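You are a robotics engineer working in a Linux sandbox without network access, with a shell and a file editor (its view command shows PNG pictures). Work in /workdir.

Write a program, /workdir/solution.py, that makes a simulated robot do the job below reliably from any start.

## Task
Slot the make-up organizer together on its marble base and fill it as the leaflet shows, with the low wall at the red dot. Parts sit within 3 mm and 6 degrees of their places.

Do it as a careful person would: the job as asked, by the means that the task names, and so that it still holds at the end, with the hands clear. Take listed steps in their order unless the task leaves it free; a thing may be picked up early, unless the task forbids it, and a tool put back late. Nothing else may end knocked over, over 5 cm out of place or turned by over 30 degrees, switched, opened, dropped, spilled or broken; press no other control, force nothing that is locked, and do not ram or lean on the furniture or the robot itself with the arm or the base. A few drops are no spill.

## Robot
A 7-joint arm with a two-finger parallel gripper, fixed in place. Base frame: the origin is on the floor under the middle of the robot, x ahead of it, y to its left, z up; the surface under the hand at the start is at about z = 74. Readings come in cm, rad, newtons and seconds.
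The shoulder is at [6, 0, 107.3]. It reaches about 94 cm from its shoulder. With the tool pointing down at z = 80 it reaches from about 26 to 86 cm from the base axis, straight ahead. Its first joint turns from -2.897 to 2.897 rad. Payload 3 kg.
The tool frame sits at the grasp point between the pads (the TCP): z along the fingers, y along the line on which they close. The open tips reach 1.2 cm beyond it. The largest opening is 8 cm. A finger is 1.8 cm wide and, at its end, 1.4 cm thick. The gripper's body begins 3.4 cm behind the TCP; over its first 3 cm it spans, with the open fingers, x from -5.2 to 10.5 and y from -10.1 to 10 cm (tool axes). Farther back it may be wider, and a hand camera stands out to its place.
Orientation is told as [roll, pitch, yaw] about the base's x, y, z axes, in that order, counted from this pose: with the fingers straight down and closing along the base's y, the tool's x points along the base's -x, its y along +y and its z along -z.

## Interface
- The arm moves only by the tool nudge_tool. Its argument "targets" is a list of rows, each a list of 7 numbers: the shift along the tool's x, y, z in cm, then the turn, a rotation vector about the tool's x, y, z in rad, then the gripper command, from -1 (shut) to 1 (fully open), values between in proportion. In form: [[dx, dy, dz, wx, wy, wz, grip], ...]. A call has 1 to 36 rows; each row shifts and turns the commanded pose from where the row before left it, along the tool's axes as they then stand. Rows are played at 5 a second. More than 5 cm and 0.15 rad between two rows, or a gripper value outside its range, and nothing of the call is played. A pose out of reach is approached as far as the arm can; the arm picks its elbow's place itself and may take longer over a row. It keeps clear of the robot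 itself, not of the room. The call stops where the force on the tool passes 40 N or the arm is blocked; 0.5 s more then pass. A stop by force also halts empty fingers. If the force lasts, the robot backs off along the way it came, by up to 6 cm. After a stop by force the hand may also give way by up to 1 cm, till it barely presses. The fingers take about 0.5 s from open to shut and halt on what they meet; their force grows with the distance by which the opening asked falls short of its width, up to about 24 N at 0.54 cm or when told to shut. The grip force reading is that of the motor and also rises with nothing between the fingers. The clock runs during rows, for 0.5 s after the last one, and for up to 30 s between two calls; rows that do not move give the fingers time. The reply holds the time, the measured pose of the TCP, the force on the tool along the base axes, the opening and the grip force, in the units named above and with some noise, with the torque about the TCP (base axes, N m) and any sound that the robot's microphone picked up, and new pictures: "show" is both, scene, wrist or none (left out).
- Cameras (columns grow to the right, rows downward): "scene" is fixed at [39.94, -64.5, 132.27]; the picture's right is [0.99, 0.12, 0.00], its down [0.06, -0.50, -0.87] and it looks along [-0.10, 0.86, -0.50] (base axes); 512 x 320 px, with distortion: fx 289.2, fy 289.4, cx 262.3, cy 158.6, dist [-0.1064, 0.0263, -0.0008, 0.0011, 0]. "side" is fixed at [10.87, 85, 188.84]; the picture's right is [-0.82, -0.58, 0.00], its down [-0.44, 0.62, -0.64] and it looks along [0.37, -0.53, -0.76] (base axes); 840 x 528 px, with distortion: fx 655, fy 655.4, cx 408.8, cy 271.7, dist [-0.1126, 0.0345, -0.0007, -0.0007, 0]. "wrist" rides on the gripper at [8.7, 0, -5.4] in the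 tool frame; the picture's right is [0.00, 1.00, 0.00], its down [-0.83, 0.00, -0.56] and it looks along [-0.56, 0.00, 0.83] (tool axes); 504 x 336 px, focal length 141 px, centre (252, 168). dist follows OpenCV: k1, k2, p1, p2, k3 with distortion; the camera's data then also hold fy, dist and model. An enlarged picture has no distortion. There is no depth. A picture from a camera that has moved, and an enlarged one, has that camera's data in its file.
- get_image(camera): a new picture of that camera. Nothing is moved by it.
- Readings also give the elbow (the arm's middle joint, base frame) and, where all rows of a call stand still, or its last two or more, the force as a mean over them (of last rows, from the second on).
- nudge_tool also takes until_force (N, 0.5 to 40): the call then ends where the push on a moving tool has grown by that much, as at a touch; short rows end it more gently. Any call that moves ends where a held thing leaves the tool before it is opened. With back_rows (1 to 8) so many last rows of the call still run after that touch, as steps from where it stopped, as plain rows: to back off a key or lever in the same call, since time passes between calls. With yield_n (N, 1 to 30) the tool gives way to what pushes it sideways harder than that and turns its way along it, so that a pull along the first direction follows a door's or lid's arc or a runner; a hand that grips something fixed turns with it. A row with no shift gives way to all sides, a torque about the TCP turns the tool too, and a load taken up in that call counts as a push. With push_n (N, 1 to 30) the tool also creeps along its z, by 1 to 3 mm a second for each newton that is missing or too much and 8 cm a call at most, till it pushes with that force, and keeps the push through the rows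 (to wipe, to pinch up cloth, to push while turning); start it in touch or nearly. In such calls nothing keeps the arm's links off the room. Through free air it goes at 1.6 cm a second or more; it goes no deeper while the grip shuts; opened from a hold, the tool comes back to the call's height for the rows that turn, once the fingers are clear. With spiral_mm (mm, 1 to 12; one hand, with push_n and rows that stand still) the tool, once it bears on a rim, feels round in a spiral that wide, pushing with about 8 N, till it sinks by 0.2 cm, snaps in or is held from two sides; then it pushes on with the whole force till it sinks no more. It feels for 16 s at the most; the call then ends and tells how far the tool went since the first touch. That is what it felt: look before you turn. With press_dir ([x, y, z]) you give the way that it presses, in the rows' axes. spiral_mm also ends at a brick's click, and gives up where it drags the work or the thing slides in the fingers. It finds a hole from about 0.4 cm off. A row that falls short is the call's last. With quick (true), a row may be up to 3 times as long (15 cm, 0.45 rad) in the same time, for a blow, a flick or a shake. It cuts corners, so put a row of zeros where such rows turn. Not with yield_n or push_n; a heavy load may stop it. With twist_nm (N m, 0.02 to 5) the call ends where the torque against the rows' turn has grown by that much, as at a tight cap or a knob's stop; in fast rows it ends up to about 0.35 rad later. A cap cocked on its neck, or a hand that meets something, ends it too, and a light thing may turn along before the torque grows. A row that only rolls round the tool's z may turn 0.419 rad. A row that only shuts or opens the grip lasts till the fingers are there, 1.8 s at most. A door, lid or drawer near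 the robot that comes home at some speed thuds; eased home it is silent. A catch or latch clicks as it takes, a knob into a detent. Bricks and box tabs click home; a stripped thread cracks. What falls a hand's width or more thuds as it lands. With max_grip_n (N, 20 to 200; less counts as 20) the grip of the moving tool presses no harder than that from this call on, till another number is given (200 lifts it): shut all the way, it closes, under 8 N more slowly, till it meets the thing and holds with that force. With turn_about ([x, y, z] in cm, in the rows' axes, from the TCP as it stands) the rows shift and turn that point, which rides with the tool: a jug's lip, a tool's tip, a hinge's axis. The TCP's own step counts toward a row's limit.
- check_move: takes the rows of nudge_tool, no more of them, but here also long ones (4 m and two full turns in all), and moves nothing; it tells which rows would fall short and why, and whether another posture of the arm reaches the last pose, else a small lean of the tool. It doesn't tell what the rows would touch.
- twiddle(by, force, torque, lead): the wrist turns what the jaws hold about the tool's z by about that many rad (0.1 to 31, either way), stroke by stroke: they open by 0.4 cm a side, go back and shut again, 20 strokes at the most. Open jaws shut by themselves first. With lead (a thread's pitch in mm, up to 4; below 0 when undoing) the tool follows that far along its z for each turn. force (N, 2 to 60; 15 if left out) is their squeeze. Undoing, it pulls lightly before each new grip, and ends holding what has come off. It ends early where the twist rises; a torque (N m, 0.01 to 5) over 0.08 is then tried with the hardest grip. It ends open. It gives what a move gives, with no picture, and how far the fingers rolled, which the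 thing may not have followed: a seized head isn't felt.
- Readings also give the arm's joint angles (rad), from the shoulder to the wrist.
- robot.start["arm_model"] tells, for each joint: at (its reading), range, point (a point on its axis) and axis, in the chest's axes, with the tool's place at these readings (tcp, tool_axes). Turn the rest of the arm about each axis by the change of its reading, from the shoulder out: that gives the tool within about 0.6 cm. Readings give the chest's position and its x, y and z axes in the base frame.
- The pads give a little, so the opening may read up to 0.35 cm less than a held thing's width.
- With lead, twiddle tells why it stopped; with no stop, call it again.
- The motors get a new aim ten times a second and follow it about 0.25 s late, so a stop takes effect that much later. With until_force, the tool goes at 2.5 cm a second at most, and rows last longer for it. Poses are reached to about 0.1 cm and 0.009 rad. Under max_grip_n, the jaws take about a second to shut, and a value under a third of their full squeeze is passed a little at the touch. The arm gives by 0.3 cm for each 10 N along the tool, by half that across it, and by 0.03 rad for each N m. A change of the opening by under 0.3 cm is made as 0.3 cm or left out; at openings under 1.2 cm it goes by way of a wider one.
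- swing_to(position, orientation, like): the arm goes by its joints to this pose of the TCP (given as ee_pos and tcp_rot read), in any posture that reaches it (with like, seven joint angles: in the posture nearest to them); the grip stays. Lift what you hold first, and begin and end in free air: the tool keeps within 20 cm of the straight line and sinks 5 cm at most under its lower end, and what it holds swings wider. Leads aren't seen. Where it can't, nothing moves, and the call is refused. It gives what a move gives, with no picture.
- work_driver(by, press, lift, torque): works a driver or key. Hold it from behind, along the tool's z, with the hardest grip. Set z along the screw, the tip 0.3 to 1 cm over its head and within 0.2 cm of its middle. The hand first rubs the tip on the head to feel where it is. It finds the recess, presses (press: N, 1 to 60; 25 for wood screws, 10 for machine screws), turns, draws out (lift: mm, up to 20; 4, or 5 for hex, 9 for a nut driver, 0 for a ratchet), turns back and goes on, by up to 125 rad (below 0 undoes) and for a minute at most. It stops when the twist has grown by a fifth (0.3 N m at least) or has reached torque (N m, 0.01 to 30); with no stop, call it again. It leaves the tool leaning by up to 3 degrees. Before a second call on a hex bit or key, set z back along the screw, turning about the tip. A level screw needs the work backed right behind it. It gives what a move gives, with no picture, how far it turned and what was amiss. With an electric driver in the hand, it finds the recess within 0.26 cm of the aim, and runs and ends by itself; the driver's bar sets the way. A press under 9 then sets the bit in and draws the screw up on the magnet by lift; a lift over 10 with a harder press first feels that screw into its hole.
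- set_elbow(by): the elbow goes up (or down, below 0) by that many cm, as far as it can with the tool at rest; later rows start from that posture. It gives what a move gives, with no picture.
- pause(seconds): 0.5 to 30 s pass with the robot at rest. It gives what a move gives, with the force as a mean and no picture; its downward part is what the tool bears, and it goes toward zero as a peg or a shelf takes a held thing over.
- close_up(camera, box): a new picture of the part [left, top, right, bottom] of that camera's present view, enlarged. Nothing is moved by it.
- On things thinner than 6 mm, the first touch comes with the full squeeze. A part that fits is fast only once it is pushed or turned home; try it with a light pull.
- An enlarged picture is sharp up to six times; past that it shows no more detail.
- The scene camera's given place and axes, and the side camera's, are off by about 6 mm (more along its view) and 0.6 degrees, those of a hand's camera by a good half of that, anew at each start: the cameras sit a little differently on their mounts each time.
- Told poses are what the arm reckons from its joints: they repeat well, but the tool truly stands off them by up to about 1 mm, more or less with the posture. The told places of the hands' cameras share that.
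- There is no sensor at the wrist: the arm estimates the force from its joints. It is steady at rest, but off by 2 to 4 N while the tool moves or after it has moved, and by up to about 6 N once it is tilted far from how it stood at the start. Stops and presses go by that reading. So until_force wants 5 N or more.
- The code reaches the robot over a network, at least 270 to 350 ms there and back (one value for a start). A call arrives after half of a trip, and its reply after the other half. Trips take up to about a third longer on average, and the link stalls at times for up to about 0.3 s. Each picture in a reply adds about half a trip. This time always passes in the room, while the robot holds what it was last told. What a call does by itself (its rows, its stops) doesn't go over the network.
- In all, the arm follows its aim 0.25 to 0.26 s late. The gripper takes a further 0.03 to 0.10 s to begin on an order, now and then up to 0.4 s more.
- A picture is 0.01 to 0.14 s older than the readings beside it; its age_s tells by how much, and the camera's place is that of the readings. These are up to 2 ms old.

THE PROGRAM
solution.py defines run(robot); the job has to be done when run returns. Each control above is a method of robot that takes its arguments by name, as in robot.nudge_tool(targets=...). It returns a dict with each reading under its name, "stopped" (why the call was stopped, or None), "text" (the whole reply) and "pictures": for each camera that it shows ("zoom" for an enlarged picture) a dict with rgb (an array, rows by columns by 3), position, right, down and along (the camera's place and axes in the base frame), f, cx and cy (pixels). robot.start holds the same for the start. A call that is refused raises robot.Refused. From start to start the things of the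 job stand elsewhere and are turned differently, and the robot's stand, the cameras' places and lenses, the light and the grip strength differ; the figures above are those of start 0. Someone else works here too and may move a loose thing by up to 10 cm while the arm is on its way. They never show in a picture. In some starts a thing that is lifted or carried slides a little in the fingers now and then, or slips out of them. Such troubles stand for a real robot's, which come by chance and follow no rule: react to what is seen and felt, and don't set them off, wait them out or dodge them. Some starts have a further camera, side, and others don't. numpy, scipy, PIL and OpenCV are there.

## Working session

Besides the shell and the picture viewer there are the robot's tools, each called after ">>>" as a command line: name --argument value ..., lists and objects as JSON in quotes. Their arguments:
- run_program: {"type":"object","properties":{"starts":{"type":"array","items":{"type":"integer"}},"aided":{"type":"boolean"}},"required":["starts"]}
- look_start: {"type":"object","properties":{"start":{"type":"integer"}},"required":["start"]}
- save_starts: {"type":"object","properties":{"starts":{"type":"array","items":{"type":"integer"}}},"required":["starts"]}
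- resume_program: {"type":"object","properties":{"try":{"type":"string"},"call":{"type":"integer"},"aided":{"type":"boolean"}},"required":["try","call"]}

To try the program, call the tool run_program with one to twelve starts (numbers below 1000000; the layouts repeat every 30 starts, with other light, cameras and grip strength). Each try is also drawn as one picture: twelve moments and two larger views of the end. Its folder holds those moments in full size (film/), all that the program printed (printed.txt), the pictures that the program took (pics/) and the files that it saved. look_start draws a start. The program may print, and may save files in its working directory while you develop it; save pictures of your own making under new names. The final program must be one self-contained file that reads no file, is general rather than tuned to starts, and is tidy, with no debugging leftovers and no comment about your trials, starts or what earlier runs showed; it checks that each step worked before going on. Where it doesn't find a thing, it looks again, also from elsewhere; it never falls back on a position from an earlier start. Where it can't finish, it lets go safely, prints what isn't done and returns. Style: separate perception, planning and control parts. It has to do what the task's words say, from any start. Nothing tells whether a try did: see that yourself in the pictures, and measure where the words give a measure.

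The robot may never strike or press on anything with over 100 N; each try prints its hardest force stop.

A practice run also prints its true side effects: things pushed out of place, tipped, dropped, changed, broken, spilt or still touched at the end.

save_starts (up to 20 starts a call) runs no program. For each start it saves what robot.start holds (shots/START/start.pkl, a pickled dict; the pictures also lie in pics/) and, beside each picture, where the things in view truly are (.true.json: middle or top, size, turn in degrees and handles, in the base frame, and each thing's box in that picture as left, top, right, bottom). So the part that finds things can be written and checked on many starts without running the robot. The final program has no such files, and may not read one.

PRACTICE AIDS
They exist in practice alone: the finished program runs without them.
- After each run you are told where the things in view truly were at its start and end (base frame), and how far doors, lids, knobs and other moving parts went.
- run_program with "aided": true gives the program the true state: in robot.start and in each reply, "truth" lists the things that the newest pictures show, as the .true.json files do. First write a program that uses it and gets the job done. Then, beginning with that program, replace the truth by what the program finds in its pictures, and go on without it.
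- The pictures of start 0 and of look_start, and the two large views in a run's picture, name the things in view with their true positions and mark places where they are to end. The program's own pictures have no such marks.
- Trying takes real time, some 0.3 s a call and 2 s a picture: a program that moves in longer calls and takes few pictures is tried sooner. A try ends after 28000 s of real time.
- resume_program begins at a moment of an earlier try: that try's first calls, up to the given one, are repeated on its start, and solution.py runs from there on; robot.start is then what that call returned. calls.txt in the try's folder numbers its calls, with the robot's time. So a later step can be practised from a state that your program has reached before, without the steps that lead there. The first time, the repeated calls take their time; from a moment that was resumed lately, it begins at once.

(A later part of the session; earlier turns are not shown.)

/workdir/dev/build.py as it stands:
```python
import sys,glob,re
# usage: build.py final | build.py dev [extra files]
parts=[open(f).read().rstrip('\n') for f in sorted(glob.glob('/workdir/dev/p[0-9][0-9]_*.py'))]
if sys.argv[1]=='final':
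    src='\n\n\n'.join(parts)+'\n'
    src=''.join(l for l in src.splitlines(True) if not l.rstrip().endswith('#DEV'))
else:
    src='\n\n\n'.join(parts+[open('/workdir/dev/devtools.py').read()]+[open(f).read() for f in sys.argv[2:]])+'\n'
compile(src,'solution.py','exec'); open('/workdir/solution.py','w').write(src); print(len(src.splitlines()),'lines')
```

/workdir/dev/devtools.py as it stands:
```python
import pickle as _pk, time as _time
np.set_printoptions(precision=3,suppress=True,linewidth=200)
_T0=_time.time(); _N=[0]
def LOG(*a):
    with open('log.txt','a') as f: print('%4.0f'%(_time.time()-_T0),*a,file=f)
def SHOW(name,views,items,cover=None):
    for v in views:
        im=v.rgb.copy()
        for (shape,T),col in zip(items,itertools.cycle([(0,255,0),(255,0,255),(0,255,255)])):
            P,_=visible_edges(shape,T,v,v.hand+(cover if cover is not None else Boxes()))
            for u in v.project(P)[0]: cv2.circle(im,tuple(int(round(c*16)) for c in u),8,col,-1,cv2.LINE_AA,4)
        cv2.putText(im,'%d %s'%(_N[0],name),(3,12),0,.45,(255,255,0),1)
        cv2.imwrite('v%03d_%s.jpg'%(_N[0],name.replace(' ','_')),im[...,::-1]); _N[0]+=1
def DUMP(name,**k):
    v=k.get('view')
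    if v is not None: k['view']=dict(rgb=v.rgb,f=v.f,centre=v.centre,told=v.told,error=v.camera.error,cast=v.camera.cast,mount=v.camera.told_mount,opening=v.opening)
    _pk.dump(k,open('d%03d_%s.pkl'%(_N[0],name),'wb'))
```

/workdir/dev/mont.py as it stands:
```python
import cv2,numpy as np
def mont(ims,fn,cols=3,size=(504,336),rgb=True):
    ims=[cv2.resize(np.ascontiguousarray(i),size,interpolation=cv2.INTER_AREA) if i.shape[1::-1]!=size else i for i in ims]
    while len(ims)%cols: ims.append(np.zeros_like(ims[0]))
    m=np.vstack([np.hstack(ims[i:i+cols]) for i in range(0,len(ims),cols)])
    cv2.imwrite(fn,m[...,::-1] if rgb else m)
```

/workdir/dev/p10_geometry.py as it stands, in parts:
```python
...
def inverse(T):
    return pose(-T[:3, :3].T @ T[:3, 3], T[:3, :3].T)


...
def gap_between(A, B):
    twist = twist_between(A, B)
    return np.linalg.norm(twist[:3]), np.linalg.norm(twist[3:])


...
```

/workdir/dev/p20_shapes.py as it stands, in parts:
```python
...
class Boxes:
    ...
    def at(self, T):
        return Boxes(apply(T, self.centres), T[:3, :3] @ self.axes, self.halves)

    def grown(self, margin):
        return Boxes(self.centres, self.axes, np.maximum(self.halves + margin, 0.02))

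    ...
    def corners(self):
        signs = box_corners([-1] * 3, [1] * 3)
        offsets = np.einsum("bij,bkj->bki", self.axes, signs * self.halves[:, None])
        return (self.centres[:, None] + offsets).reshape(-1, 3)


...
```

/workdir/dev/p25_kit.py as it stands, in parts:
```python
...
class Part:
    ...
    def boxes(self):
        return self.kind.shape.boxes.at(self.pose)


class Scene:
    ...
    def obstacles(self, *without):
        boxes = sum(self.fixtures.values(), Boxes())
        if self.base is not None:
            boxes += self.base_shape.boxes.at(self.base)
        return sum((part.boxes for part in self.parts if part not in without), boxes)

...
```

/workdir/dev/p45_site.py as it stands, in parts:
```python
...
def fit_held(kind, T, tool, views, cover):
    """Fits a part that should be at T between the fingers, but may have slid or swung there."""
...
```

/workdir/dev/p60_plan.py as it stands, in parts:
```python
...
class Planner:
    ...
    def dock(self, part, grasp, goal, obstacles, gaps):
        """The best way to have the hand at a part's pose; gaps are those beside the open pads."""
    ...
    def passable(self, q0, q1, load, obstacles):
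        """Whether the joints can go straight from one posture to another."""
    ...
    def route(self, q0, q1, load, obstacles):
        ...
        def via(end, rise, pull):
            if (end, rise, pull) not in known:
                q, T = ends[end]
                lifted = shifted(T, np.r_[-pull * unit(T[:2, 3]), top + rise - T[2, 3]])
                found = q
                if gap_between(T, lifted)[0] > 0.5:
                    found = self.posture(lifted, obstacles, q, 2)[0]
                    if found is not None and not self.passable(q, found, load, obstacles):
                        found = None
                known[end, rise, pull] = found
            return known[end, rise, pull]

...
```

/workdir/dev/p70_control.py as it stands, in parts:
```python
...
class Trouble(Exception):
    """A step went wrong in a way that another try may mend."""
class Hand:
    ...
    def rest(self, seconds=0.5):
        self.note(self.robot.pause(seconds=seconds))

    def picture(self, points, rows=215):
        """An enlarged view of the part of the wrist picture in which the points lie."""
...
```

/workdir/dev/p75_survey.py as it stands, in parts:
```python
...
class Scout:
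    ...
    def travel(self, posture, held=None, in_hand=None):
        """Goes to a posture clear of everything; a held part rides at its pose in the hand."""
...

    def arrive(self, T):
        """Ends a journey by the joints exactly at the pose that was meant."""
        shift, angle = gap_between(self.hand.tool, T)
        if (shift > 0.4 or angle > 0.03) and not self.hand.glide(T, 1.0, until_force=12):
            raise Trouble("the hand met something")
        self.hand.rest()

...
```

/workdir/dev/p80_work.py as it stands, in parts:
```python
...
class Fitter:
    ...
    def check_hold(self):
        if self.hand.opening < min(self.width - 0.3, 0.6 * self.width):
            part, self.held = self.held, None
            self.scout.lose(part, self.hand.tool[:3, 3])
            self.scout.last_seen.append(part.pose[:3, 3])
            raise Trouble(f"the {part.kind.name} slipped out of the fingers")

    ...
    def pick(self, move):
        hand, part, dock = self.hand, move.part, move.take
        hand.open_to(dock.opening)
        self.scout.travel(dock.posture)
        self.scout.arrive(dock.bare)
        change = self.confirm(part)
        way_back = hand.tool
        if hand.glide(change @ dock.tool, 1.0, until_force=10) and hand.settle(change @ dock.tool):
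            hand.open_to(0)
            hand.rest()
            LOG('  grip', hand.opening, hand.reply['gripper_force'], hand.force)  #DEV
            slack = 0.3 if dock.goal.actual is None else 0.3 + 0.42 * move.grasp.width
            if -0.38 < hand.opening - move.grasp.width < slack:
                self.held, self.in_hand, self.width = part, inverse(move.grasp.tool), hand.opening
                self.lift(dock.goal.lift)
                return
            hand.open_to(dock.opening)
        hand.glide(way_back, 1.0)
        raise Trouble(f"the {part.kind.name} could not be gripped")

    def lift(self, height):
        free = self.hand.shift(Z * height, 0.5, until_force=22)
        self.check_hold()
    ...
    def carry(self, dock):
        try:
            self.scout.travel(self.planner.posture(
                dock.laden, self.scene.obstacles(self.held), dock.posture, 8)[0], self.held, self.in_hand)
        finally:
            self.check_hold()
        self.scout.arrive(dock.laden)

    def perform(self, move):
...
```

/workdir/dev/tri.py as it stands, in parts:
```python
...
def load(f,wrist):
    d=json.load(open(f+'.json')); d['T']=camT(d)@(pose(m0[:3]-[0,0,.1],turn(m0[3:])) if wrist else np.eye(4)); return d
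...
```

```bash
cd /workdir/dev; cat p30_vision.py p35_scene.py p45_site.py
```

```text
# ======================================================================================
# Perception: pictures, and fitting a model's edges to them
# ======================================================================================

class Camera:
    """The wrist camera: its told place on the tool, and how far it truly sits off that."""

    def __init__(self, picture, tool):
        self.f, self.centre = picture["f"], np.array([picture["cx"], picture["cy"]])
        self.size = np.array(picture["rgb"].shape[1::-1])
        self.told_mount = inverse(tool) @ self.told_pose(picture)
        self.error = np.eye(4)
        self.cast = np.zeros(3)  # the tint that it gives to white

    @staticmethod
    def told_pose(picture):
        u, _, v = np.linalg.svd(np.c_[picture["right"], picture["down"], picture["along"]])
        return pose(picture["position"], u @ v)

    @property
    def mount(self):
        return self.told_mount @ self.error


class View:
    """One enlarged picture of the wrist camera."""

    def __init__(self, picture, camera, opening):
        self.rgb, self.camera, self.opening = picture["rgb"], camera, opening
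        self.f, self.centre = picture["f"], np.array([picture["cx"], picture["cy"]]) - 0.5
        self.told = camera.told_pose(picture)
        self.tool = self.told @ inverse(camera.told_mount)
        self.hand = (finger_boxes(opening) + HAND_BODY).at(self.tool)
        self.likeness, self._tensors = None, {}

    @property
    def pose(self):
        return self.told @ self.camera.error

    @property
    def eye(self):
        return self.pose[:3, 3]

    def project(self, points):
        """Pixels and depths of points."""
        T = self.pose
        local = (points - T[:3, 3]) @ T[:3, :3]
        depth = np.maximum(local[..., 2], 0.1)
        return local[..., :2] / depth[..., None] * self.f + self.centre, depth

    def contains(self, pixels, margin=2):
        limit = np.array(self.rgb.shape[1::-1]) - 1 - margin
        return ((pixels > margin) & (pixels < limit)).all(-1)

    def tensor(self, blur):
        """Products of the colour gradients, and the size that mere grain gives them."""
        if blur not in self._tensors:
            smooth = cv2.GaussianBlur(self.rgb.astype("f4"), (0, 0), blur)
            red, green, blue = np.moveaxis(smooth, 2, 0)
            mixed = np.dstack([(red + green + blue) / 3, 1.5 * (red - green), green - blue])
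            dx = cv2.Sobel(mixed, cv2.CV_32F, 1, 0, ksize=3)
            dy = cv2.Sobel(mixed, cv2.CV_32F, 0, 1, ksize=3)
            products = np.dstack([(dx * dx).sum(2), (dx * dy).sum(2), (dy * dy).sum(2)])
            light = (cv2.GaussianBlur(mixed[..., 0], (0, 0), 3 * blur) + 25) ** 2
            grain = np.median(((products[..., 0] + products[..., 2]) / light)[::4, ::4])
            self._tensors[blur] = (cv2.GaussianBlur(products, (0, 0), 0.6),
                                   light * np.float32(grain + 4e-4 / blur))
        return self._tensors[blur]


def sample(image, pixels):
    pixels = pixels.astype("f4")
    return cv2.remap(image, pixels[..., 0], pixels[..., 1], cv2.INTER_LINEAR)


def visible_edges(shape, T, view, cover):
    """The model's edge points that show in the view, with their tangents."""
    local_eye = apply(inverse(T), view.eye)
    rays = unit(local_eye - shape.edges[:, 0])
    facing = np.einsum("nk,nfk->nf", rays, shape.edges[:, 2:]) > 0.01
    outline = facing[:, 0] != facing[:, 1]
    shown = np.where(shape.sharp, facing.any(1), outline)
    points, tangents, face, other_face = np.moveaxis(shape.edges[shown], 1, 0)
    inward = -(face + other_face) / (1 + (face * other_face).sum(1, keepdims=True))
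    grazing = unit(np.cross(tangents, rays[shown]))
    grazing *= -np.sign((grazing * inward).sum(1, keepdims=True))
    outward = np.where(outline[shown, None], grazing, -unit(inward))
    points = points + shape.fillets[shown, None] * (inward + outward)
    shown = ~shape.boxes.grown(-0.24).hide(points, local_eye)
    points, tangents = apply(T, points[shown]), tangents[shown] @ T[:3, :3].T
    shown = view.contains(view.project(points)[0], 4)
    points, tangents = points[shown], tangents[shown]
    shown = ~cover.hide(points, view.eye)
    return points[shown], tangents[shown]


class EdgeMatch:
    """Pairs a model's edge points with the nearest strong edges of a picture."""

    def __init__(self, shape, T, view, cover, reach):
        self.points, tangents = visible_edges(shape, T, view, cover)
        self.count = len(self.points)
        if not self.count:
            return
        pixels, depth = view.project(self.points)
        along = unit(view.project(self.points + 0.01 * tangents)[0] - pixels)
        normal = along[:, ::-1] * [1, -1]
        self.scale = view.f / depth
        span = np.maximum(reach * self.scale, 2.0)
        steps = np.linspace(-1, 1, 25)
        blur = 0.7 if np.median(span) < 10 else 1.4 if np.median(span) < 24 else 2.8
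        probes = pixels[:, None] + normal[:, None] * (span[:, None] * steps)[..., None]
        products, grain = view.tensor(blur)
        xx, xy, yy = np.moveaxis(sample(products, probes), 2, 0) / sample(grain, pixels[:, None])
        nx, ny = normal.T[..., None]
        across = nx * nx * xx + 2 * nx * ny * xy + ny * ny * yy
        strength = np.sqrt(np.maximum(3 * across - 2 * (xx + yy), 0))
        peak = (strength[:, 1:-1] >= strength[:, :-2]) & (strength[:, 1:-1] > strength[:, 2:])
        merit = peak * strength[:, 1:-1] ** 0.7 * np.exp(-steps[1:-1] ** 2)
        best, rows = merit.argmax(1) + 1, np.arange(self.count)
        before, top, after = (strength[rows, best + k] for k in (-1, 0, 1))
        bend = np.minimum(before - 2 * top + after, -1e-6)
        between = np.clip(0.5 * (before - after) / bend, -0.5, 0.5)
        self.offset = (steps[best] + between * (steps[1] - steps[0])) * span
        self.weight = (merit.max(1) > 0) * np.clip((top - 1.5) / 4, 0, 1)
        self.spread = 0.5 + np.maximum(0.02, 0.3 * reach) * self.scale
        lateral = np.c_[normal, -(normal * (pixels - view.centre)).sum(1) / view.f]
        self.gradient = lateral @ view.pose[:3, :3].T * self.scale[:, None]

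    def rows(self, origin):
        """How the offsets change with a twist about this origin."""
        return np.c_[self.gradient, np.cross(self.points - origin, self.gradient)]

    def hits(self):
        return self.weight * np.exp(-0.5 * (self.offset / (0.6 + 0.05 * self.scale)) ** 2)


def robust_step(rows, matches, information, pull):
    """The step that best meets the edges found and a Gaussian expectation."""
    offset, weight, spread = (np.concatenate([getattr(match, name) for match in matches])
                              for name in ("offset", "weight", "spread"))
    step = np.zeros(rows.shape[1])
    for _ in range(4):
        miss = (offset - rows @ step) / spread
        weighted = rows.T * (0.3 * weight / spread ** 2 / (1 + miss ** 2))
        step = np.linalg.solve(weighted @ rows + information, weighted @ offset + pull)
    return step


def expectation(sigmas, axes=np.eye(3)):
    """The information matrix of a pose known to these sigmas along and about the axes."""
    both = np.kron(np.eye(2), axes)
    return both @ np.diag(np.asarray(sigmas, float) ** -2.0) @ both.T


def edge_matches(shape, T, views, cover, reach):
    matches = [EdgeMatch(shape, T, view, cover + view.hand, reach) for view in views]
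    return [match for match in matches if match.count]


def edge_hits(shape, T, views, cover, reach=0.12):
    """For each edge point in sight, how surely the pictures have an edge right there."""
    matches = edge_matches(shape, T, views, cover, reach)
    return np.concatenate([match.hits() for match in matches] + [[]])


def fit_edges(shape, T, views, information, reaches, cover, expected=None):
    """Refines a pose, looking for edges within ever shorter reaches."""
    expected = T if expected is None else expected
    for reach in reaches:
        matches = edge_matches(shape, T, views, cover, reach)
        if sum(match.count for match in matches) < 8:
            break
        rows = np.concatenate([match.rows(T[:3, 3]) for match in matches])
        pull = information @ twist_between(T, expected)
        T = twisted(T, robust_step(rows, matches, information, pull))
    return T
def plan_view(view, z, low, high, cell):
    """The picture laid flat on a level: rows run along x, columns along y."""
    xs, ys = (np.arange(a, b, cell) for a, b in zip(low, high))
    grid = np.stack(np.meshgrid(xs, ys, [z], indexing="ij"), -1)[:, :, 0]
    pixels = view.project(grid)[0]
    return sample(view.rgb, pixels).astype("f4"), view.contains(pixels), grid


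def spot_base(view, table, cell=0.3):
    """The likeliest pose of the base: a bright slab with three dark grooves and a red dot."""
    flat, seen, grid = plan_view(view, table + MAT_HEIGHT + BASE_HEIGHT,
                                 view.eye[:2] - 50, view.eye[:2] + 50, cell)
    light = np.log(flat.mean(2) + 15)
    light[~seen] = np.median(light[seen])
    detail = cv2.GaussianBlur(light, (0, 0), 1.0) - cv2.GaussianBlur(light, (0, 0), 6.0)
    redness = cv2.GaussianBlur(np.log((flat[..., 0] + 15) / (flat[..., 1] + 15)), (0, 0), 1.0)
    ticks = np.arange(-50, 51) * cell
    offsets = np.stack(np.meshgrid(ticks, ticks, [0], indexing="ij"), -1)[:, :, 0]
    found = []
    for yaw in np.arange(0, math.pi, math.pi / 45):
        R = turn(Z * yaw)
        x, y, _ = np.moveaxis(np.abs(offsets @ R), 2, 0)
        groove = (y < 9.8) & (np.minimum(x, np.abs(x - PITCH)) < 0.3)
        drawing = ((x < 8) & (y < 11)) - 1.5 * groove.astype("f4")
        drawing = cv2.GaussianBlur(drawing, (0, 0), 1.0) - cv2.GaussianBlur(drawing, (0, 0), 6.0)
        scores = cv2.matchTemplate(detail, drawing.astype("f4"), cv2.TM_CCORR_NORMED)
        row, column = np.add(np.unravel_index(scores.argmax(), scores.shape), 50)
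        ends = [np.round([row, column] - sign * 6.95 / cell * R[:2, 0]).astype(int)
                for sign in (1, -1)]
        if redness[tuple(ends[1])] > redness[tuple(ends[0])]:
            R = turn(Z * (yaw + math.pi))
        found.append((scores.max(), pose(grid[row, column], R)))
    return max(found, key=lambda item: item[0])[1]


def calibrate(camera, base, T, views, finger_views, reaches):
    """Finds the camera's true place on the hand together with the base's pose."""
    information = np.zeros((12, 12))
    information[:6, :6] = expectation([0.25, 0.25, 0.4] + [0.005] * 3)
    information[6:, 6:] = expectation([3, 3, 0.3, 0.002, 0.002, 0.2])
    expected = T
    for reach in reaches:
        rows, matches = [], []
        for view in views + finger_views:
            on_base = view in views
            match = (EdgeMatch(base, T, view, view.hand, reach) if on_base else
                     EdgeMatch(finger_shape(view.opening), view.tool, view, Boxes(), reach))
            if match.count:
                of_camera = -match.rows(view.eye) @ np.kron(np.eye(2), view.pose[:3, :3])
                rows.append(np.c_[of_camera, match.rows(T[:3, 3]) * on_base])
                matches.append(match)
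        pull = information @ np.r_[-twist_between(np.eye(4), camera.error),
                                   twist_between(T, expected)]
        step = robust_step(np.concatenate(rows), matches, information, pull)
        camera.error = camera.error @ twisted(np.eye(4), step[:6])
        T = twisted(T, step[6:])
    return T, float(np.concatenate([match.hits() for match in matches]).mean())
def colour_cast(base, views):
    """The tint that the camera gives to the white marble."""
    points = apply(base, np.random.default_rng(0).uniform([-7, -10, 0], [7, 10, 0], (300, 3)))
    values = [tints(sample(view.rgb, view.project(points)[0][None])[0]) for view in views]
    return np.median(np.concatenate(values), 0) * [1, 1, 0]


def best_fit(shape, starts, views, information, reaches, cover):
    """Of fits from several starts, the one that finds most edges, and the share of them found."""
    fits = [fit_edges(shape, T, views, information, reaches, cover) for T in starts]
    hits = [edge_hits(shape, T, views, cover, max(reaches[-1], 0.12)) for T in fits]
    shares = [found.sum() / (len(found) + 5) for found in hits]
    return fits[int(np.argmax(shares))], max(shares)


def find_furniture(base, views):
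    """The mat, the rack and the stand lie around the base."""
    cover = (base_shape().boxes + Boxes.spanning([-11.5, 17, -0.5], [14, 35, 4])).at(base)
    information = expectation([1, 1, 0.03, 0.001, 0.001, 0.02])
    T, share = best_fit(furniture_shape(), [base], views, information, [0.3, 0.15], cover)
    if share > 0.4:
        return T, share
    starts = [shifted(base, [x, y, 0]) for x, y in itertools.product((0, -2, 2, -4, 4), repeat=2)]
    return best_fit(furniture_shape(), starts, views, information, [1.2, 0.6, 0.3, 0.15], cover)


def find_leaflet(furniture, views):
    """The leaflet stands along the mat's far edge."""
    starts = [furniture @ pose([x, y, -BASE_HEIGHT - MAT_HEIGHT])
              for x in (17.8, 19, 20.2) for y in np.arange(-4.8, 5, 1.2)]
    return best_fit(leaflet_shape(), starts, views, expectation([2, 2, 0.05, 0.002, 0.01, 0.05]),
                    [1.2, 0.7, 0.4, 0.2, 0.15], Boxes())


def find_walls(kinds, furniture, views, cover):
    """Which wall stands how in each slot of the rack, beginning with the nearest slot."""
    found, wanted = [], list(kinds)
    for slot in RACK_SLOTS:
        sightings = []
        for kind in dict.fromkeys(wanted):
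            for yaw in (math.pi / 2, -math.pi / 2)[:2 // len(kind.symmetries)]:
                T = furniture @ pose(slot + Z * kind.height / 2, turn(Z * yaw))
                sightings.append(refit(kind, T, views, cover, [0.15, 0.1, 0.05, 0.02, 0.003, 0.004]))
        best = max(sightings, key=lambda sighting: sighting.evidence, default=None)
        if best is not None and best.convincing:
            wanted.remove(best.kind)
            found.append(best)
            cover += best.kind.shape.boxes.at(best.pose)
    return found


def refit(kind, T, views, cover, sigmas):
    """Fits a part that should be at T, give or take these sigmas in its own axes."""
    reaches = [reach for reach in (0.6, 0.4, 0.25) if reach < 2.5 * max(sigmas[:3])]
    cover = cover.grown(-0.08)
    T = fit_edges(kind.shape, T, views, expectation(sigmas, T[:3, :3]),
                  reaches + [0.15, 0.08, 0.05], cover)
    return judge(kind, T, views, cover)


def fit_held(kind, T, tool, views, cover):
    """Fits a part that should be at T between the fingers, but may have slid or swung there."""
    def fit(start, play, reaches):
        information = expectation([play, 0.02, play, 0.006, 0.15 * play, 0.006], tool[:3, :3])
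        fitted = fit_edges(kind.shape, start, views, information, reaches, cover)
        return judge(kind, fitted, views, cover)

    firm = fit(T, 0.05, [0.15, 0.08, 0.05, 0.03])
    starts = [tool @ pose([x, 0, z], turn(Y * swing)) @ inverse(tool) @ T for x, z, swing in
              itertools.product((-0.5, 0, 0.5), (0, 0.6, 1.2), (-0.25, -0.1, 0, 0.1, 0.25))]
    slid = max((fit(start, 0.3, [0.35, 0.2, 0.12]) for start in starts),
               key=lambda sighting: sighting.evidence)
    slid = fit(slid.pose, 0.3, [0.08, 0.05, 0.03])
    LOG('  held firm %.2f %.2f %.1f' % (firm.colour, firm.edges, firm.evidence), twist_between(inverse(tool) @ T, inverse(tool) @ firm.pose)[[0, 1, 2, 4]], 'slid %.2f %.2f %.1f' % (slid.colour, slid.edges, slid.evidence), twist_between(inverse(tool) @ T, inverse(tool) @ slid.pose)[[0, 1, 2, 4]])  #DEV
    return slid if slid.edges > firm.edges + 0.04 and slid.evidence > firm.evidence else firm


def clear_views(part, views, cover, least=0.4):
    """The views that show at least this share of what the part turns towards them."""
    def shown(view):
        points = apply(part.pose, part.kind.skin.points)
        facing = ((view.eye - points) * (part.kind.skin.normals @ part.pose[:3, :3].T)).sum(1) > 0
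        points = points[facing]
        return (view.contains(view.project(points)[0])
                & ~(cover + view.hand).hide(points, view.eye)).mean()

    return [view for view in views if shown(view) >= least]
```

```bash
cd /workdir/dev; cat p40_find.py; cat lib.py t21.py
```

```text
# ======================================================================================
# Perception: finding parts by their colours, wherever and however they lie
# ======================================================================================

# log(red / green) and log(green / blue) against the marble, and log brightness
PALETTE = {
    "white": (0, 0, 5.0), "mat": (-0.15, -0.18, 4.5), "black": (0.05, 0.03, 3.6),
    "hole": (0.2, 0.26, 3.5), "pale": (0.15, 0.24, 4.7), "dark": (0.25, 0.18, 4.15),
    "peach": (0.2, 0.18, 4.8), "pink": (0.29, 0.02, 4.7), "red": (1.05, -0.22, 4.2),
    "orange": (0.58, 0.45, 4.5), "purple": (0.42, -0.55, 4.3), "gold": (0.1, 0.6, 4.1),
    "yellow": (0.17, 0.9, 4.6), "teal": (-0.8, -0.05, 4.4),
}
COLOURS = list(PALETTE)
WOODS = ("pale", "dark", "peach")  # these look alike
PLAIN = ("white", "hole", "gold")  # these are no help in spotting a part


def tints(rgb):
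    """The coordinates of pixels in which the palette is given."""
    red, green, blue = np.moveaxis(np.log(np.asarray(rgb, "f4") + 8), -1, 0)
    return np.stack([red - green, green - blue, (red + green + blue) / 3], -1)


def likeness(view):
    """For each colour of the palette, how well each pixel suits it: 1 for the best one."""
    if view.likeness is None:
        values = tints(cv2.GaussianBlur(view.rgb, (0, 0), 1.0)) - view.camera.cast.astype("f4")
        scores = []
        for *chroma, light in PALETTE.values():
            depth, hue = math.hypot(*chroma), math.atan2(chroma[1], chroma[0])
            sigmas = np.array([0.035 + 0.22 * depth, 0.035 + 0.07 * depth, 0.45])
            offsets = cv2.transform(values - np.float32([*chroma, light]),
                                    turn(-Z * hue) / sigmas[:, None])
            scores.append(-2 * np.log1p(cv2.transform(offsets ** 2, np.full((1, 3), 0.2)))
                          - 0.3 * math.log(sigmas.prod()))
        scores = np.array(scores, "f4")
        view.likeness = (255 * np.exp(scores - np.maximum(scores.max(0), -1.5))).astype("u1")
    return view.likeness


def suits(view, rays, colours):
    """How well what lies along rays (by axis first) suits these colours, and whether it shows."""
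    x, y, depth = np.tensordot(view.pose[:3, :3].T.astype("f4"), rays, 1)
    scale = np.float32(view.f) / np.maximum(depth, 0.1)
    column, row = (values * scale + np.float32(centre + 0.5)
                   for values, centre in zip((x, y), view.centre))
    height, width = view.rgb.shape[:2]
    inside = (column > 0) & (column < width) & (row > 0) & (row < height)
    pixels = (row.astype("i4") * width + column.astype("i4")) * inside
    return likeness(view).take(pixels + colours * height * width) / np.float32(255), inside


class Skin:
    """A sample of the coloured points of a shape."""

    def __init__(self, shape, count=260):
        chosen = np.random.default_rng(0).permutation(len(shape.skin))[:count]
        self.shape, self.points = shape, shape.skin[chosen, 0]
        self.normals = shape.skin[chosen, 1] * len(shape.skin) / len(chosen)
        self.colours = np.array([COLOURS.index(shape.colours[i]) for i in chosen])
        self.cues = {colour: self.spine(colour) for colour in dict.fromkeys(shape.colours)
                     if colour not in PLAIN}

    def spine(self, colour):
        """Points along the middle of what has this colour."""
        points = self.points[self.colours == COLOURS.index(colour)]
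        low, high = points.min(0), points.max(0)
        half = np.eye(3)[(high - low).argmax()] * ((high - low).max() / 2 - 1)
        count = 1 + int(half.max() / 0.9)
        return (low + high) / 2 + np.linspace(-half, half, count) * (count > 1)

    def areas(self, poses, views, hiding=None):
        """For each pose, the area that shows with the right colour, and all the area that shows."""
        rotations = poses[:, :3, :3].transpose(1, 0, 2)
        points = (rotations @ self.points.T + poses[:, :3, 3].T[..., None]).astype("f4")
        normals = (rotations @ self.normals.T).astype("f4")
        total = np.zeros((2, len(poses)))
        for view in views:
            rays = points - view.eye.astype("f4")[:, None, None]
            right, shown = suits(view, rays, self.colours)
            if hiding is not None:
                shown &= ~(hiding + view.hand).hide(points.reshape(3, -1).T, view.eye)
            area = np.maximum(-(rays * normals).sum(0), 0) / np.sqrt((rays ** 2).sum(0)) * shown
            total += (area * right).sum(1), area.sum(1)
        return total

    def merits(self, poses, views):
        right, shown = self.areas(poses, views)
        return right - 0.5 * shown

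    def share(self, T, views, cover):
        """The share of the visible skin that has the right colour, and that skin's area."""
        own = self.shape.boxes.grown(-0.15).at(T)
        right, shown = self.areas(T[None], views, cover + own)[:, 0]
        return right / max(shown, 1e-6), shown


def colour_blobs(colours, views, cover, low, high, radius, count):
    """Points in a region that have one of these colours from every side, the best first."""
    ticks = [np.arange(a, b, 1.0) for a, b in zip(low, high)]
    grid = np.stack(np.meshgrid(*ticks, indexing="ij"), -1)
    points = grid.reshape(-1, 3)
    values, seen = [], []
    for view in views:
        right, inside = suits(view, (points - view.eye).T.astype("f4"), np.unique(colours)[:, None])
        values.append(right.max(0))
        seen.append(inside)
    values, seen = np.array(values), np.array(seen)
    likely = np.flatnonzero(((values > 0.5) & seen).sum(0) >= 2)
    likely = likely[cover.distance(points[likely]) > 0.6 * (radius - 1)]
    for view, row in zip(views, seen):
        row[likely] &= ~(cover + view.hand).hide(points[likely], view.eye)
    scores = np.zeros(len(points))
    scores[likely] = ((values * seen).sum(0) / (seen.sum(0) + 0.5))[likely] ** 2
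    scores = scores.reshape(grid.shape[:3])
    scores = (ndimage.gaussian_filter(scores, 0.45 * radius)
              - 1.5 * ndimage.gaussian_filter(scores, radius + 1.5)).ravel()
    blobs = []
    while len(blobs) < count and scores.max() > 0.06:
        blobs.append(points[scores.argmax()])
        scores[np.linalg.norm(points - blobs[-1], axis=1) < radius + 2.5] = 0
    return blobs


def align_skin(skin, T, views, sigmas, rounds=6):
    """Moves a pose to where the skin best covers its colours, by a narrowing random search."""
    rng, sigmas = np.random.default_rng(1), np.array(sigmas, float)
    for _ in range(rounds):
        twists = rng.normal(size=(90, 6)) * sigmas
        poses = np.tile(T, (len(twists), 1, 1))
        poses[:, :3, :3] = Rotation.from_rotvec(twists[:, 3:]).as_matrix() @ T[:3, :3]
        poses[:, :3, 3] += twists[:, :3]
        elite = twists[np.argsort(-skin.merits(poses, views))[:12]]
        T = twisted(T, elite.mean(0))
        sigmas = 0.5 * sigmas + 0.5 * np.sqrt((elite ** 2).mean(0))
    return T


@dataclass
class Sighting:
    kind: Kind
    pose: np.ndarray
    colour: float  # the share of its skin that has the right colour
    edges: float  # the share of its edges that were found
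    evidence: float  # how much of the pictures it explains

    @property
    def convincing(self):
        return self.colour > 0.42 and self.edges > 0.36 and self.colour + self.edges > 1.1


def judge(kind, T, views, cover):
    colour, area = kind.skin.share(T, views, cover)
    hits = edge_hits(kind.shape, T, views, cover)
    evidence = 0.3 * area * (colour - 0.5) + kind.shape.spacing * (hits - 0.35).sum()
    return Sighting(kind, T, colour, hits.sum() / max(len(hits), 1), evidence / len(views))


def views_of(point, views, cover, count=5):
    """The sharpest views that show a point."""
    chosen = [view for view in views if view.contains(view.project(point)[0], 6)
              and not (cover + view.hand).hide(point[None], view.eye)[0]]
    return sorted(chosen, key=lambda view: np.linalg.norm(view.eye - point) / view.f)[:count]


LEVEL = [0.7, 0.7, 0.05, 0.004, 0.004, 0.14]  # how unsure the pose of a part on the flat is
ANYHOW = [0.6, 0.6, 0.6, 0.14, 0.14, 0.14]


def sight(kind, T, views, cover):
    """Fits a part that is roughly at T: first as lying level there, then as lying anyhow."""
    found = []
    for sigmas in (LEVEL, ANYHOW):
        fitted = align_skin(kind.skin, T, views, sigmas) if found else T
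        fitted = fit_edges(kind.shape, fitted, views, expectation(sigmas), [0.7, 0.5, 0.35], cover)
        fitted = fit_edges(kind.shape, fitted, views, expectation([0.4] * 3 + [0.1] * 3),
                           [0.35, 0.25, 0.15, 0.12], cover)
        found.append(judge(kind, fitted, views, cover))
        if found[0].edges > 0.62 or found[0].colour < 0.5:
            break
    return max(found, key=lambda sighting: sighting.evidence)


def sightings_at(point, cues, views, cover, floor):
    """The ways in which a part could lie at a point; a cue is a kind and its colour there."""
    views = views_of(point, views, cover)
    if len(views) < 2:
        return []
    guesses = []
    for kind, colour in cues:
        for stance in kind.stances:
            turns = len(kind.symmetries) if abs(stance[2, 2]) > 0.5 else 1
            rotations = [turn(Z * yaw) @ stance for yaw in np.arange(0, math.tau / turns, 0.262)]
            poses = np.array([pose(point + offset - R @ spot, R) for R in rotations
                              for spot in kind.skin.cues[colour] for offset in (0 * X, X, -X, Y, -Y)])
            heights, lowest = poses[:, 2, 3], floor + np.abs(stance[2]) @ kind.shape.size / 2
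            poses[:, 2, 3] = np.where(heights < lowest + 2.5, lowest, heights)
            T = align_skin(kind.skin, poses[kind.skin.merits(poses, views).argmax()], views, LEVEL)
            if kind.shape.boxes.at(T).gap(cover) > -1.5 - kind.sunk:
                guesses.append((kind.skin.merits(T[None], views)[0], kind, T))
    least = 0.6 * max([merit for merit, _, _ in guesses] + [0])
    return [sight(kind, T, views, cover) for merit, kind, T in guesses if merit > least]


def find_parts(kinds, views, scene, low, high):
    """Looks in a region for as many parts of each kind as the list names."""
    families, found, wanted = {}, [], list(kinds)
    for kind in kinds:
        for colour in kind.skin.cues:
            families.setdefault("wood" if colour in WOODS else colour, []).append((kind, colour))
    sightings, cover = [], scene.obstacles()
    for name, members in families.items():
        cues = list(dict.fromkeys(members))
        for point in colour_blobs([COLOURS.index(colour) for _, colour in members], views, cover,
                                  low, high, 2.4 if name == "wood" else 1.0, len(members) + 5):
            sightings += sightings_at(point, cues, views, cover, scene.floor(point))
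    for sighting in sorted(sightings, key=lambda sighting: -sighting.evidence):
        boxes = sighting.kind.shape.boxes.at(sighting.pose)
        slack = sighting.kind.sunk + 0.55
        if sighting.convincing and sighting.kind in wanted and -slack < boxes.gap(cover) < 0.6:
            wanted.remove(sighting.kind)
            found.append(sighting)
            cover += boxes
        elif sighting.edges > .36 and boxes.gap(cover) > -slack:  #DEV
            LOG('  rejected', sighting.kind.name, sighting.pose[:3, 3], '%.2f %.2f gap %.2f' % (sighting.colour, sighting.edges, boxes.gap(cover)))  #DEV
    return found
import pickle,sys,glob,os,time
sys.path.insert(0,'/workdir/dev')
for _f in sorted(glob.glob('/workdir/dev/p[0-9][0-9]_*.py')): exec(compile(open(_f).read(),_f,'exec'))
from mont import mont
def toolpose(p,e): return pose(p,Rotation.from_euler('xyz',e).as_matrix()@TOOL_DOWN)
NOMINAL=pose([8.7,0,-5.32],np.array([[0,1,0],[-.8290,0,-.5592],[-.5592,0,.8290]]).T)
def dataset(path):
    D=pickle.load(open(path,'rb')); P=D['pics']
    cam=Camera(dict(P[1],f=141.4,cx=252,cy=168),toolpose(P[1]['ee'],P[1]['rot']))
    V={}
    for p in P:
        v=View(p,cam,p['opening']); v.raw=p; V.setdefault(p['tag'],[]).append(v)
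    return cam,V,D
def draw(view,items,cover=None,col=(0,255,0)):
    im=view.rgb.copy()
    for shape,T in items:
        P,_=visible_edges(shape,T,view,cover if cover is not None else Boxes())
        for u in view.project(P)[0]: cv2.circle(im,tuple(int(round(v*16)) for v in u),8,col,-1,cv2.LINE_AA,4)
    return im
SETS=sorted(glob.glob('/workdir/runs/00[89]_start*/data.pkl'))
def truth_shape(t,cache={}):
    n=t['name']
    if n not in cache:
        cache[n]=(white_wall_shape(t['size'][2]) if 'white' in n else pink_wall_shape() if 'pink' in n else
          holder_shape(5.4,'pale',rectangle(1.12,1.12)) if 'pale' in n else holder_shape(7.4,'dark',circle(.72)) if 'dark' in n else
          bottle_shape() if 'bottle' in n else lipstick_shape(n.split()[1]))
    return cache[n]
def truth_pose(t): return pose(t['centre'],turn(Z*math.radians(t['yaw'])))
import json
def site_fixtures(scene,o):
    o=np.array([o[0]-63.6,o[1]-21,0])
    S=lambda a,b: Boxes.spanning(np.add(a,o),np.add(b,o))
    a=math.atan2(15.7,26.2)
    scene.fixtures.update(mat=S([48.9,-18,74],[80.1,60,74.8]),rack=S([50.55,36.3,74.8],[78.8,57.7,75.9]),stand=S([75.45,-14,74.8],[78.75,-4,77.8]),
      leaflet=Boxes(np.array([89.85+.3,22.2,87.1])+o,turn(Y*a),[.4,21.3,15.4]),wall=S([103.5,-150,74],[110,150,200]))
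STEPS=None
def steps():
    global STEPS
    if STEPS is None: STEPS=leaflet_steps()
    return STEPS
def kind_of(n):
    K={s.kind.name:s.kind for s in steps()}; w=n.split()
    return K[f'{w[0]} wall' if 'white' in n else 'pink wall' if 'pink' in n else f'{w[0]} holder' if 'holder' in n else 'bottle' if 'bottle' in n else f'{w[1]} lipstick' if 'lipstick' in n else n]
def layout_truth(n):
    th={}
    for f in glob.glob(f'/workdir/shots/{n%30}/pics/*.true.json'):
        d=json.load(open(f))
        for t in (d if isinstance(d,list) else d['things']): th[(t['name'],tuple(t['centre']))]=t
    return list(th.values())
def layout_scene(n,rng=np.random.default_rng(0)):
    T=layout_truth(n); low=[t for t in T if 'low' in t['name']][0]['centre']; o=[low[0]-5.3,low[1]-26]
    sc=Scene(74); sc.base=pose([*o,76.6]); site_fixtures(sc,o)
    for t in T:
        P=truth_pose(t)
        if t['tilt']>45: P=P@pose(rotation=turn(Y*math.pi/2) if rng.random()<.5 else turn(X*math.pi/2))
        sc.parts.append(Part(kind_of(t['name']),P))
    sc.parts+=[Part(kind_of('teal brush'),pose([o[0]+13.55,o[1]-33,82.65])),Part(kind_of('yellow brush'),pose([o[0]+13.55,o[1]-27,82.65]))]
    return sc
def LOG(*a): print(*a,flush=True)
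np.set_printoptions(precision=2,suppress=True,linewidth=200)
def setup(si):
    cal=pickle.load(open('/workdir/dev/cal.pkl','rb'))
    s=SETS[si]; cam,V,D=dataset(s); cam.error,B=cal[s]; n=int(s.split('start')[1].split('/')[0])
    P=apply(B,np.random.default_rng(0).uniform([-7,-10,0],[7,10,0],(300,3)))
    cam.cast=np.median(np.concatenate([tints(sample(v.rgb,v.project(P)[0][None])[0]) for v in V['base']]),0)*[1,1,0]
    return cam,V,D,B,n
from lib import *
for n in map(int,sys.argv[1:]):
    st=pickle.load(open(f'../shots/{n}/start.pkl','rb')); sc=layout_scene(n); sc.furnish(sc.base); sc.fixtures.pop('wall'); sc.fixtures['leaflet']=leaflet_shape().boxes.at(sc.base@pose([18.6,-1+(n%5-2)*1.3,-2.6]))
    sc.parts=[p for p in sc.parts if p.boxes.gap(sc.fixtures['leaflet'])>-.5 or print('overlap',p.kind.name) or 1]
    pl=Planner(Arm(st),sc); t0=time.time(); out=[]; LOG=lambda *a:None
    import lib; lib.LOG=lambda *a:None
    for s in steps():
        for k in range(6):
            t1=time.time(); m=pl.next_move(s)
            if m is None: out.append('FAIL:'+s.kind.name+str([p.pose[:2,3].round().tolist() for p in sc.loose() if p.kind is s.kind])); p=[p for p in sc.loose() if p.kind is s.kind][0]; p.pose=sc.seat(s); p.step=s; break
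            p=m.part; c=m.grasp.cost+m.take.cost+m.leave.cost
            if not m.step or m.take.goal.actual is not None or c>12: out.append('%s%s%s(%.0f,%.0fs)'%('' if m.step else '>',p.kind.name[:4],'~' if m.take.goal.actual is not None else '',c,time.time()-t1))
            p.pose=m.leave.goal.pose; p.step=m.step; p.handy=tilt_of(p.pose)<.1
            if m.step: break
        else: out.append('LOOP'+s.kind.name)
    print(n,'%.0fs'%(time.time()-t0),*out,flush=True)
```

```bash
cd /workdir; cut -c1-200 runs/013_start38/log.txt | head -146 | grep -v "down \[" 
```

```text
   6 spotted [63.658  5.622 76.685] 0.75
  18 base [63.601  5.941 76.523] 0.91 [ 0.198 -0.002  0.537  0.005  0.003  0.001]
  52 furniture [-0.041  0.054 -0.058  0.001  0.001  0.   ] 0.57 leaflet [18.042 -1.775 -2.398  0.001  0.002  0.   ] 0.50
  64 walls p 0.65 0.74 p 0.74 0.74 p 0.82 0.69 p 0.93 0.67 l 0.92 0.72 m 0.96 0.70 t 0.98 0.75
  79   rejected yellow brush [ 77.077 -21.028  82.652] 0.94 0.70 gap -2.30
  79   found bottle [ 58.673 -40.42   79.614] tilt 1 c0.84 e0.68
  79   found pale holder [ 50.301 -24.506  77.47 ] tilt 0 c0.96 e0.82
  79   found dark holder [ 69.481 -31.004  78.436] tilt 0 c0.84 e0.80
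  79   found pale holder [44.857 -3.355 76.663] tilt 0 c0.98 e0.83
  79   found dark holder [76.809 -8.348 78.416] tilt 0 c0.91 e0.75
  79   found pale holder [ 70.288 -20.24   77.461] tilt 0 c0.84 e0.79
  79   found yellow brush [ 77.077 -21.031  82.656] tilt 0 c0.94 e0.70
  79   found teal brush [ 77.082 -27.034  82.647] tilt 0 c0.89 e0.70
  79   found orange lipstick [44.554 16.2   77.657] tilt 1 c0.75 e0.79
  79   found purple lipstick [ 63.285 -24.839  78.476] tilt 0 c0.87 e0.78
  79   found red lipstick [ 65.078 -18.44   78.488] tilt 1 c0.87 e0.72
  79 == tall wall to seat  from [77.198 31.942 78.375] to [69.095  5.94  79.037] pad [-0.039  0.     2.597] tilts 7 7 cost 0.3 0.0
  89   pre c1.00 e0.80 [ 0.087 -0.013 -0.001  0.    -0.005 -0.   ]
  94   grip 0.47 25.2 [-1.7 -0.5  0.9]
 102   held firm 1.00 0.42 5.0 [-0.021  0.032  0.031  0.003] slid 0.50 0.64 15.4 [ 0.126  0.058 -0.38   0.253]
 105   assembly 0.83 [ 0.047  0.047 -0.017  0.    -0.     0.005]
 120   short 0.43 drop 0.0
 124   held firm 0.54 0.32 -1.8 [ 0.019 -0.016  0.037 -0.006] slid 1.00 0.67 15.2 [ 0.423 -0.032  0.264 -0.015]
 126   assembly 0.81 [ 0.101  0.045 -0.005  0.     0.001  0.006]
 137   short 0.01 drop 0.0
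 140   done c1.00 e0.77 [ 0.036 -0.017  0.001 -0.     0.002 -0.006]
 140 == medium wall to seat  from [73.007 31.942 77.673] to [63.596  5.942 78.323] pad [0.  0.  1.9] tilts 1 0 cost 0.0 0.1
 145   pre c1.00 e0.86 [ 0.067 -0.011 -0.003  0.    -0.007  0.   ]
 149   grip 0.47 24.8 [-0.2 -0.3  0.4]
 158   held firm 1.00 0.73 21.8 [-0.02   0.024 -0.006 -0.001] slid 1.00 0.73 21.7 [-0.025  0.027 -0.014 -0.004]
 160   assembly 0.80 [ 0.033 -0.002 -0.048  0.001 -0.003  0.001]
 177   short 0.07 drop 0.0
 181   done c1.00 e0.82 [ 0.028 -0.003  0.069 -0.002  0.012  0.003]
 182 == low wall to seat  from [68.825 31.945 76.979] to [58.098  5.943 77.609] pad [0.  0.  1.2] tilts 0 0 cost 0.2 1.0
 187   pre c1.00 e0.88 [ 0.052 -0.026 -0.004  0.     0.002  0.   ]
 191   grip 0.47 24.6 [1.  0.  0.7]
 200   held firm 1.00 0.76 20.5 [ 0.01   0.027  0.02  -0.001] slid 1.00 0.75 18.5 [ 0.009  0.028  0.076 -0.003]
 203   assembly 0.71 [ 0.023 -0.008 -0.042  0.002  0.     0.003]
 220   short 0.11 drop 0.0
 224   done c1.00 e0.91 [ 0.031 -0.006  0.019 -0.    -0.008 -0.004]
 224 == pink wall to seat  from [52.061 31.958 78.185] to [63.591 -2.308 79.625] pad [2.2  0.   1.06] tilts 0 0 cost 0.2 0.0
 230   pre c0.98 e0.83 [ 0.023 -0.012  0.006  0.    -0.002  0.002]
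 234   grip 0.46 25.0 [-0.7  0.7  0.5]
 244   held firm 0.81 0.76 21.6 [-0.012  0.006  0.022 -0.006] slid 0.82 0.80 23.3 [-0.06   0.002  0.127  0.001]
 247   assembly 0.80 [ 0.075  0.018  0.    -0.    -0.001 -0.   ]
 267   short 0.08 drop 0.0
 271   done c0.99 e0.95 [0.018 0.026 0.071 0.001 0.003 0.002]
 271 == pink wall to seat  from [56.251 31.948 78.177] to [63.592  3.192 79.624] pad [2.2  0.   1.06] tilts 0 0 cost 0.5 0.0
 279   pre c1.00 e0.84 [ 0.029  0.025  0.003  0.    -0.006  0.001]
 284   grip 0.46 24.9 [-2.2 -0.1  1.7]
 295   held firm 1.00 0.72 14.9 [ 0.038 -0.032 -0.012  0.002] slid 1.00 0.72 14.7 [-0.094 -0.044 -0.119  0.136]
 297   assembly 0.69 [-0.006 -0.022  0.     0.    -0.002  0.   ]
 316   short 0.07 drop 0.0
 321   done c1.00 e0.98 [-0.019  0.013  0.064  0.     0.001 -0.001]
 321 == pink wall to seat  from [60.437 31.933 78.188] to [63.594  8.692 79.622] pad [2.2  0.   1.06] tilts 0 0 cost 0.5 0.0
 326   pre c1.00 e0.85 [ 0.037  0.014  0.002  0.    -0.004 -0.   ]
 329   grip 0.46 25.2 [-2.   0.5  0. ]
 339   held firm 1.00 0.71 14.3 [0.001 0.017 0.003 0.001] slid 1.00 0.72 15.8 [0.052 0.02  0.312 0.139]
 341   assembly 0.65 [-0.035  0.016 -0.03  -0.001 -0.    -0.001]
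 365 stopped stopped in row 2: the force on the tool changed by as much as was asked; the commanded pose now lies on the row's line, as far along as the tool got [-0.9  0.3  1.5]
 367   short -0.28 drop 0.0
 371   done c1.00 e0.96 [-0.009 -0.009  0.064 -0.001  0.001  0.003]
 371 == pink wall to seat  from [64.628 31.943 78.205] to [63.595 14.192 79.621] pad [2.2  0.   1.06] tilts 0 0 cost 0.2 0.0
 376   pre c1.00 e0.84 [ 0.048  0.036  0.003  0.     0.001 -0.002]
 381   grip 0.46 24.8 [-1.9 -0.1  1.2]
 390   held firm 1.00 0.71 14.5 [ 0.    -0.001  0.002  0.001] slid 1.00 0.73 15.4 [-0.008 -0.006  0.194  0.132]
 392   assembly 0.61 [-0.031 -0.019 -0.075  0.    -0.001 -0.   ]
 412   short 0.17 drop 0.0
 416   done c1.00 e0.97 [-0.019  0.012  0.054  0.001  0.001 -0.004]
 416 == dark holder to seat  from [ 69.481 -31.004  78.436] to [66.343 11.441 80.229] pad [-0.039  0.     3.197] tilts 8 8 cost 0.0 0.5
 423   pre c1.00 e0.83 [ 0.018 -0.085 -0.014  0.007  0.     0.015]
 429   grip 4.77 25.0 [-0.9  0.6  0.2]
 438   held firm 0.90 0.86 27.8 [ 0.004 -0.027 -0.016  0.014] slid 0.89 0.88 28.9 [ 0.003 -0.033 -0.018  0.02 ]
 440   assembly 0.73 [-0.059 -0.002 -0.054  0.001  0.002 -0.001]
 457   short 0.05 drop 0.0
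 461   done c0.99 e0.84 [ 0.07   0.02  -0.038 -0.005  0.012 -0.002]
 462 == dark holder to seat  from [76.809 -8.348 78.416] to [66.34   0.441 80.231] pad [-0.039  0.     3.597] tilts 7 8 cost 0.7 0.0
 467   pre c0.95 e0.89 [ 0.034  0.061 -0.028 -0.012 -0.006 -0.001]
 473   grip 4.79 24.5 [-1.7  0.5  0.6]
 482   held firm 0.91 0.75 22.9 [ 0.008  0.015 -0.058  0.003] slid 0.91 0.84 27.2 [ 0.009  0.02  -0.094  0.025]
 484   assembly 0.74 [-0.071 -0.023 -0.038  0.001  0.001 -0.002]
 508   short 0.04 drop 0.0
 512   done c0.99 e0.82 [ 0.082  0.001 -0.066  0.006  0.012  0.002]
 512 == bottle to seat  from [ 58.673 -40.42   79.614] to [66.337  5.942 82.13 ] pad [0.  0.  2.6] tilts 1 0 cost 0.0 0.0
 517   pre c0.91 e0.73 [ 0.082 -0.046 -0.19   0.    -0.003  0.005]
 521   grip 4.75 25.2 [-0.7  1.   0.9]
 529   held firm 0.87 0.74 26.9 [0.024 0.058 0.076 0.006] slid 0.86 0.75 27.7 [-0.002  0.064  0.145  0.017]
 531   assembly 0.68 [-0.015 -0.055  0.007  0.001 -0.005 -0.002]
 545   short 0.12 drop 0.0
 549   done c0.82 e0.81 [ 0.064  0.007 -0.257 -0.003  0.009  0.001]
 550 == pale holder to seat  from [44.857 -3.355 76.663] to [60.846 11.443 79.215] pad [-0.039  0.     2.297] tilts 8 8 cost 0.1 1.0
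 556   pre c0.96 e0.90 [ 0.032  0.036 -0.147 -0.006 -0.007 -0.001]
 560   grip 4.77 25.3 [-0.8  0.4 -0.6]
 568   held firm 0.99 0.83 25.2 [ 0.159 -0.01  -0.126  0.003] slid 0.99 0.86 26.3 [ 0.209 -0.008 -0.156  0.005]
 571   assembly 0.76 [-0.037  0.019 -0.051  0.003  0.003  0.001]
 577 stopped stopped in row 9: the force on the tool changed by as much as was asked; the commanded pose now lies on the row's line, as far along as the tool got [-0.5 -0.5  1.2]
 578   short 1.51 drop 1.0
 582   held firm 1.00 0.71 19.9 [ 0.094  0.014 -0.035  0.009] slid 1.00 0.83 25.2 [ 0.096  0.012 -0.083  0.043]
 584   assembly 0.76 [ 0.     0.024 -0.075  0.003  0.002  0.001]
```

```bash
cd /workdir/dev; python3 - <<'E'
import re
def sub(f,a,b):
    s=open(f).read(); assert s.count(a)==1,(f,a,s.count(a)); open(f,'w').write(s.replace(a,b))
sub('p75_survey.py','''    def arrive(self, T):
        """Ends a journey by the joints exactly at the pose that was meant."""
        shift, angle''','''    def go_to(self, T, like, held=None, in_hand=None):
        """Travels to a pose of the tool, in a posture like the given one."""
        posture, _ = self.planner.posture(T, self.scene.obstacles(held), like, 8)
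        if posture is None:
            raise Trouble("a pose is out of reach")
        self.travel(posture, held, in_hand)
        shift, angle''')
sub('p80_work.py','''        self.scout.travel(dock.posture)
        self.scout.arrive(dock.bare)
''','''        self.scout.go_to(dock.bare, dock.posture)
''')
sub('p80_work.py','''            self.scout.travel(self.planner.posture(
                dock.laden, self.scene.obstacles(self.held), dock.posture, 8)[0], self.held, self.in_hand)
        finally:
            self.check_hold()
        self.scout.arrive(dock.laden)
''','''            self.scout.go_to(dock.laden, dock.posture, self.held, self.in_hand)
        finally:
            self.check_hold()
''')
sub('p60_plan.py','''                    if found is not None and not self.passable(q, found, load, obstacles):
''','''                    if found is not None and (np.abs(found - q).max() > 1.2
                                              or not self.passable(q, found, load, obstacles)):
''')
sub('p80_work.py','''        hand.rest()
        self.check_hold()
        view = hand.picture(part.kind.shape.boxes.at(self.held_pose).grown(0.5).corners(), 288)
        sighting = fit_held(part.kind, self.held_pose, hand.tool, [view], self.scene.obstacles(part))
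        DUMP('held', kind=part.kind.name, T=self.held_pose, tool=hand.tool, view=view, fit=sighting.pose, truth=hand.robot.get_image(camera='wrist').get('truth') if 'truth' in hand.reply else None)  #DEV
        self.in_hand = inverse(hand.tool) @ sighting.pose
        return view
''','''        hand.rest()
        self.check_hold()
        for _ in range(3):
            expected = self.held_pose
            view = hand.picture(part.kind.shape.boxes.at(expected).grown(0.8).corners(), 288)
            sighting = fit_held(part.kind, expected, hand.tool, [view], self.scene.obstacles(part))
            DUMP('held', kind=part.kind.name, T=expected, tool=hand.tool, view=view, fit=sighting.pose, truth=hand.robot.get_image(camera='wrist').get('truth') if 'truth' in hand.reply else None)  #DEV
            self.in_hand = inverse(hand.tool) @ sighting.pose
            shift, angle = gap_between(expected, sighting.pose)
            if shift < 0.3 and angle < 0.06:
                break
        return view
''')
E
python3 build.py dev; python3 - <<'E'
import pickle
s=pickle.load(open('/workdir/shots/0/start.pkl','rb')); print(s['arm_model']['range'])
E
```

```text
2170 lines
[[-2.86234, 2.86234], [-1.72788, 1.72788], [-2.86234, 2.86234], [0.10472, 3.03687], [-2.86234, 2.86234], [-0.57596, 3.12414], [-3.64774, 2.07694]]
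```

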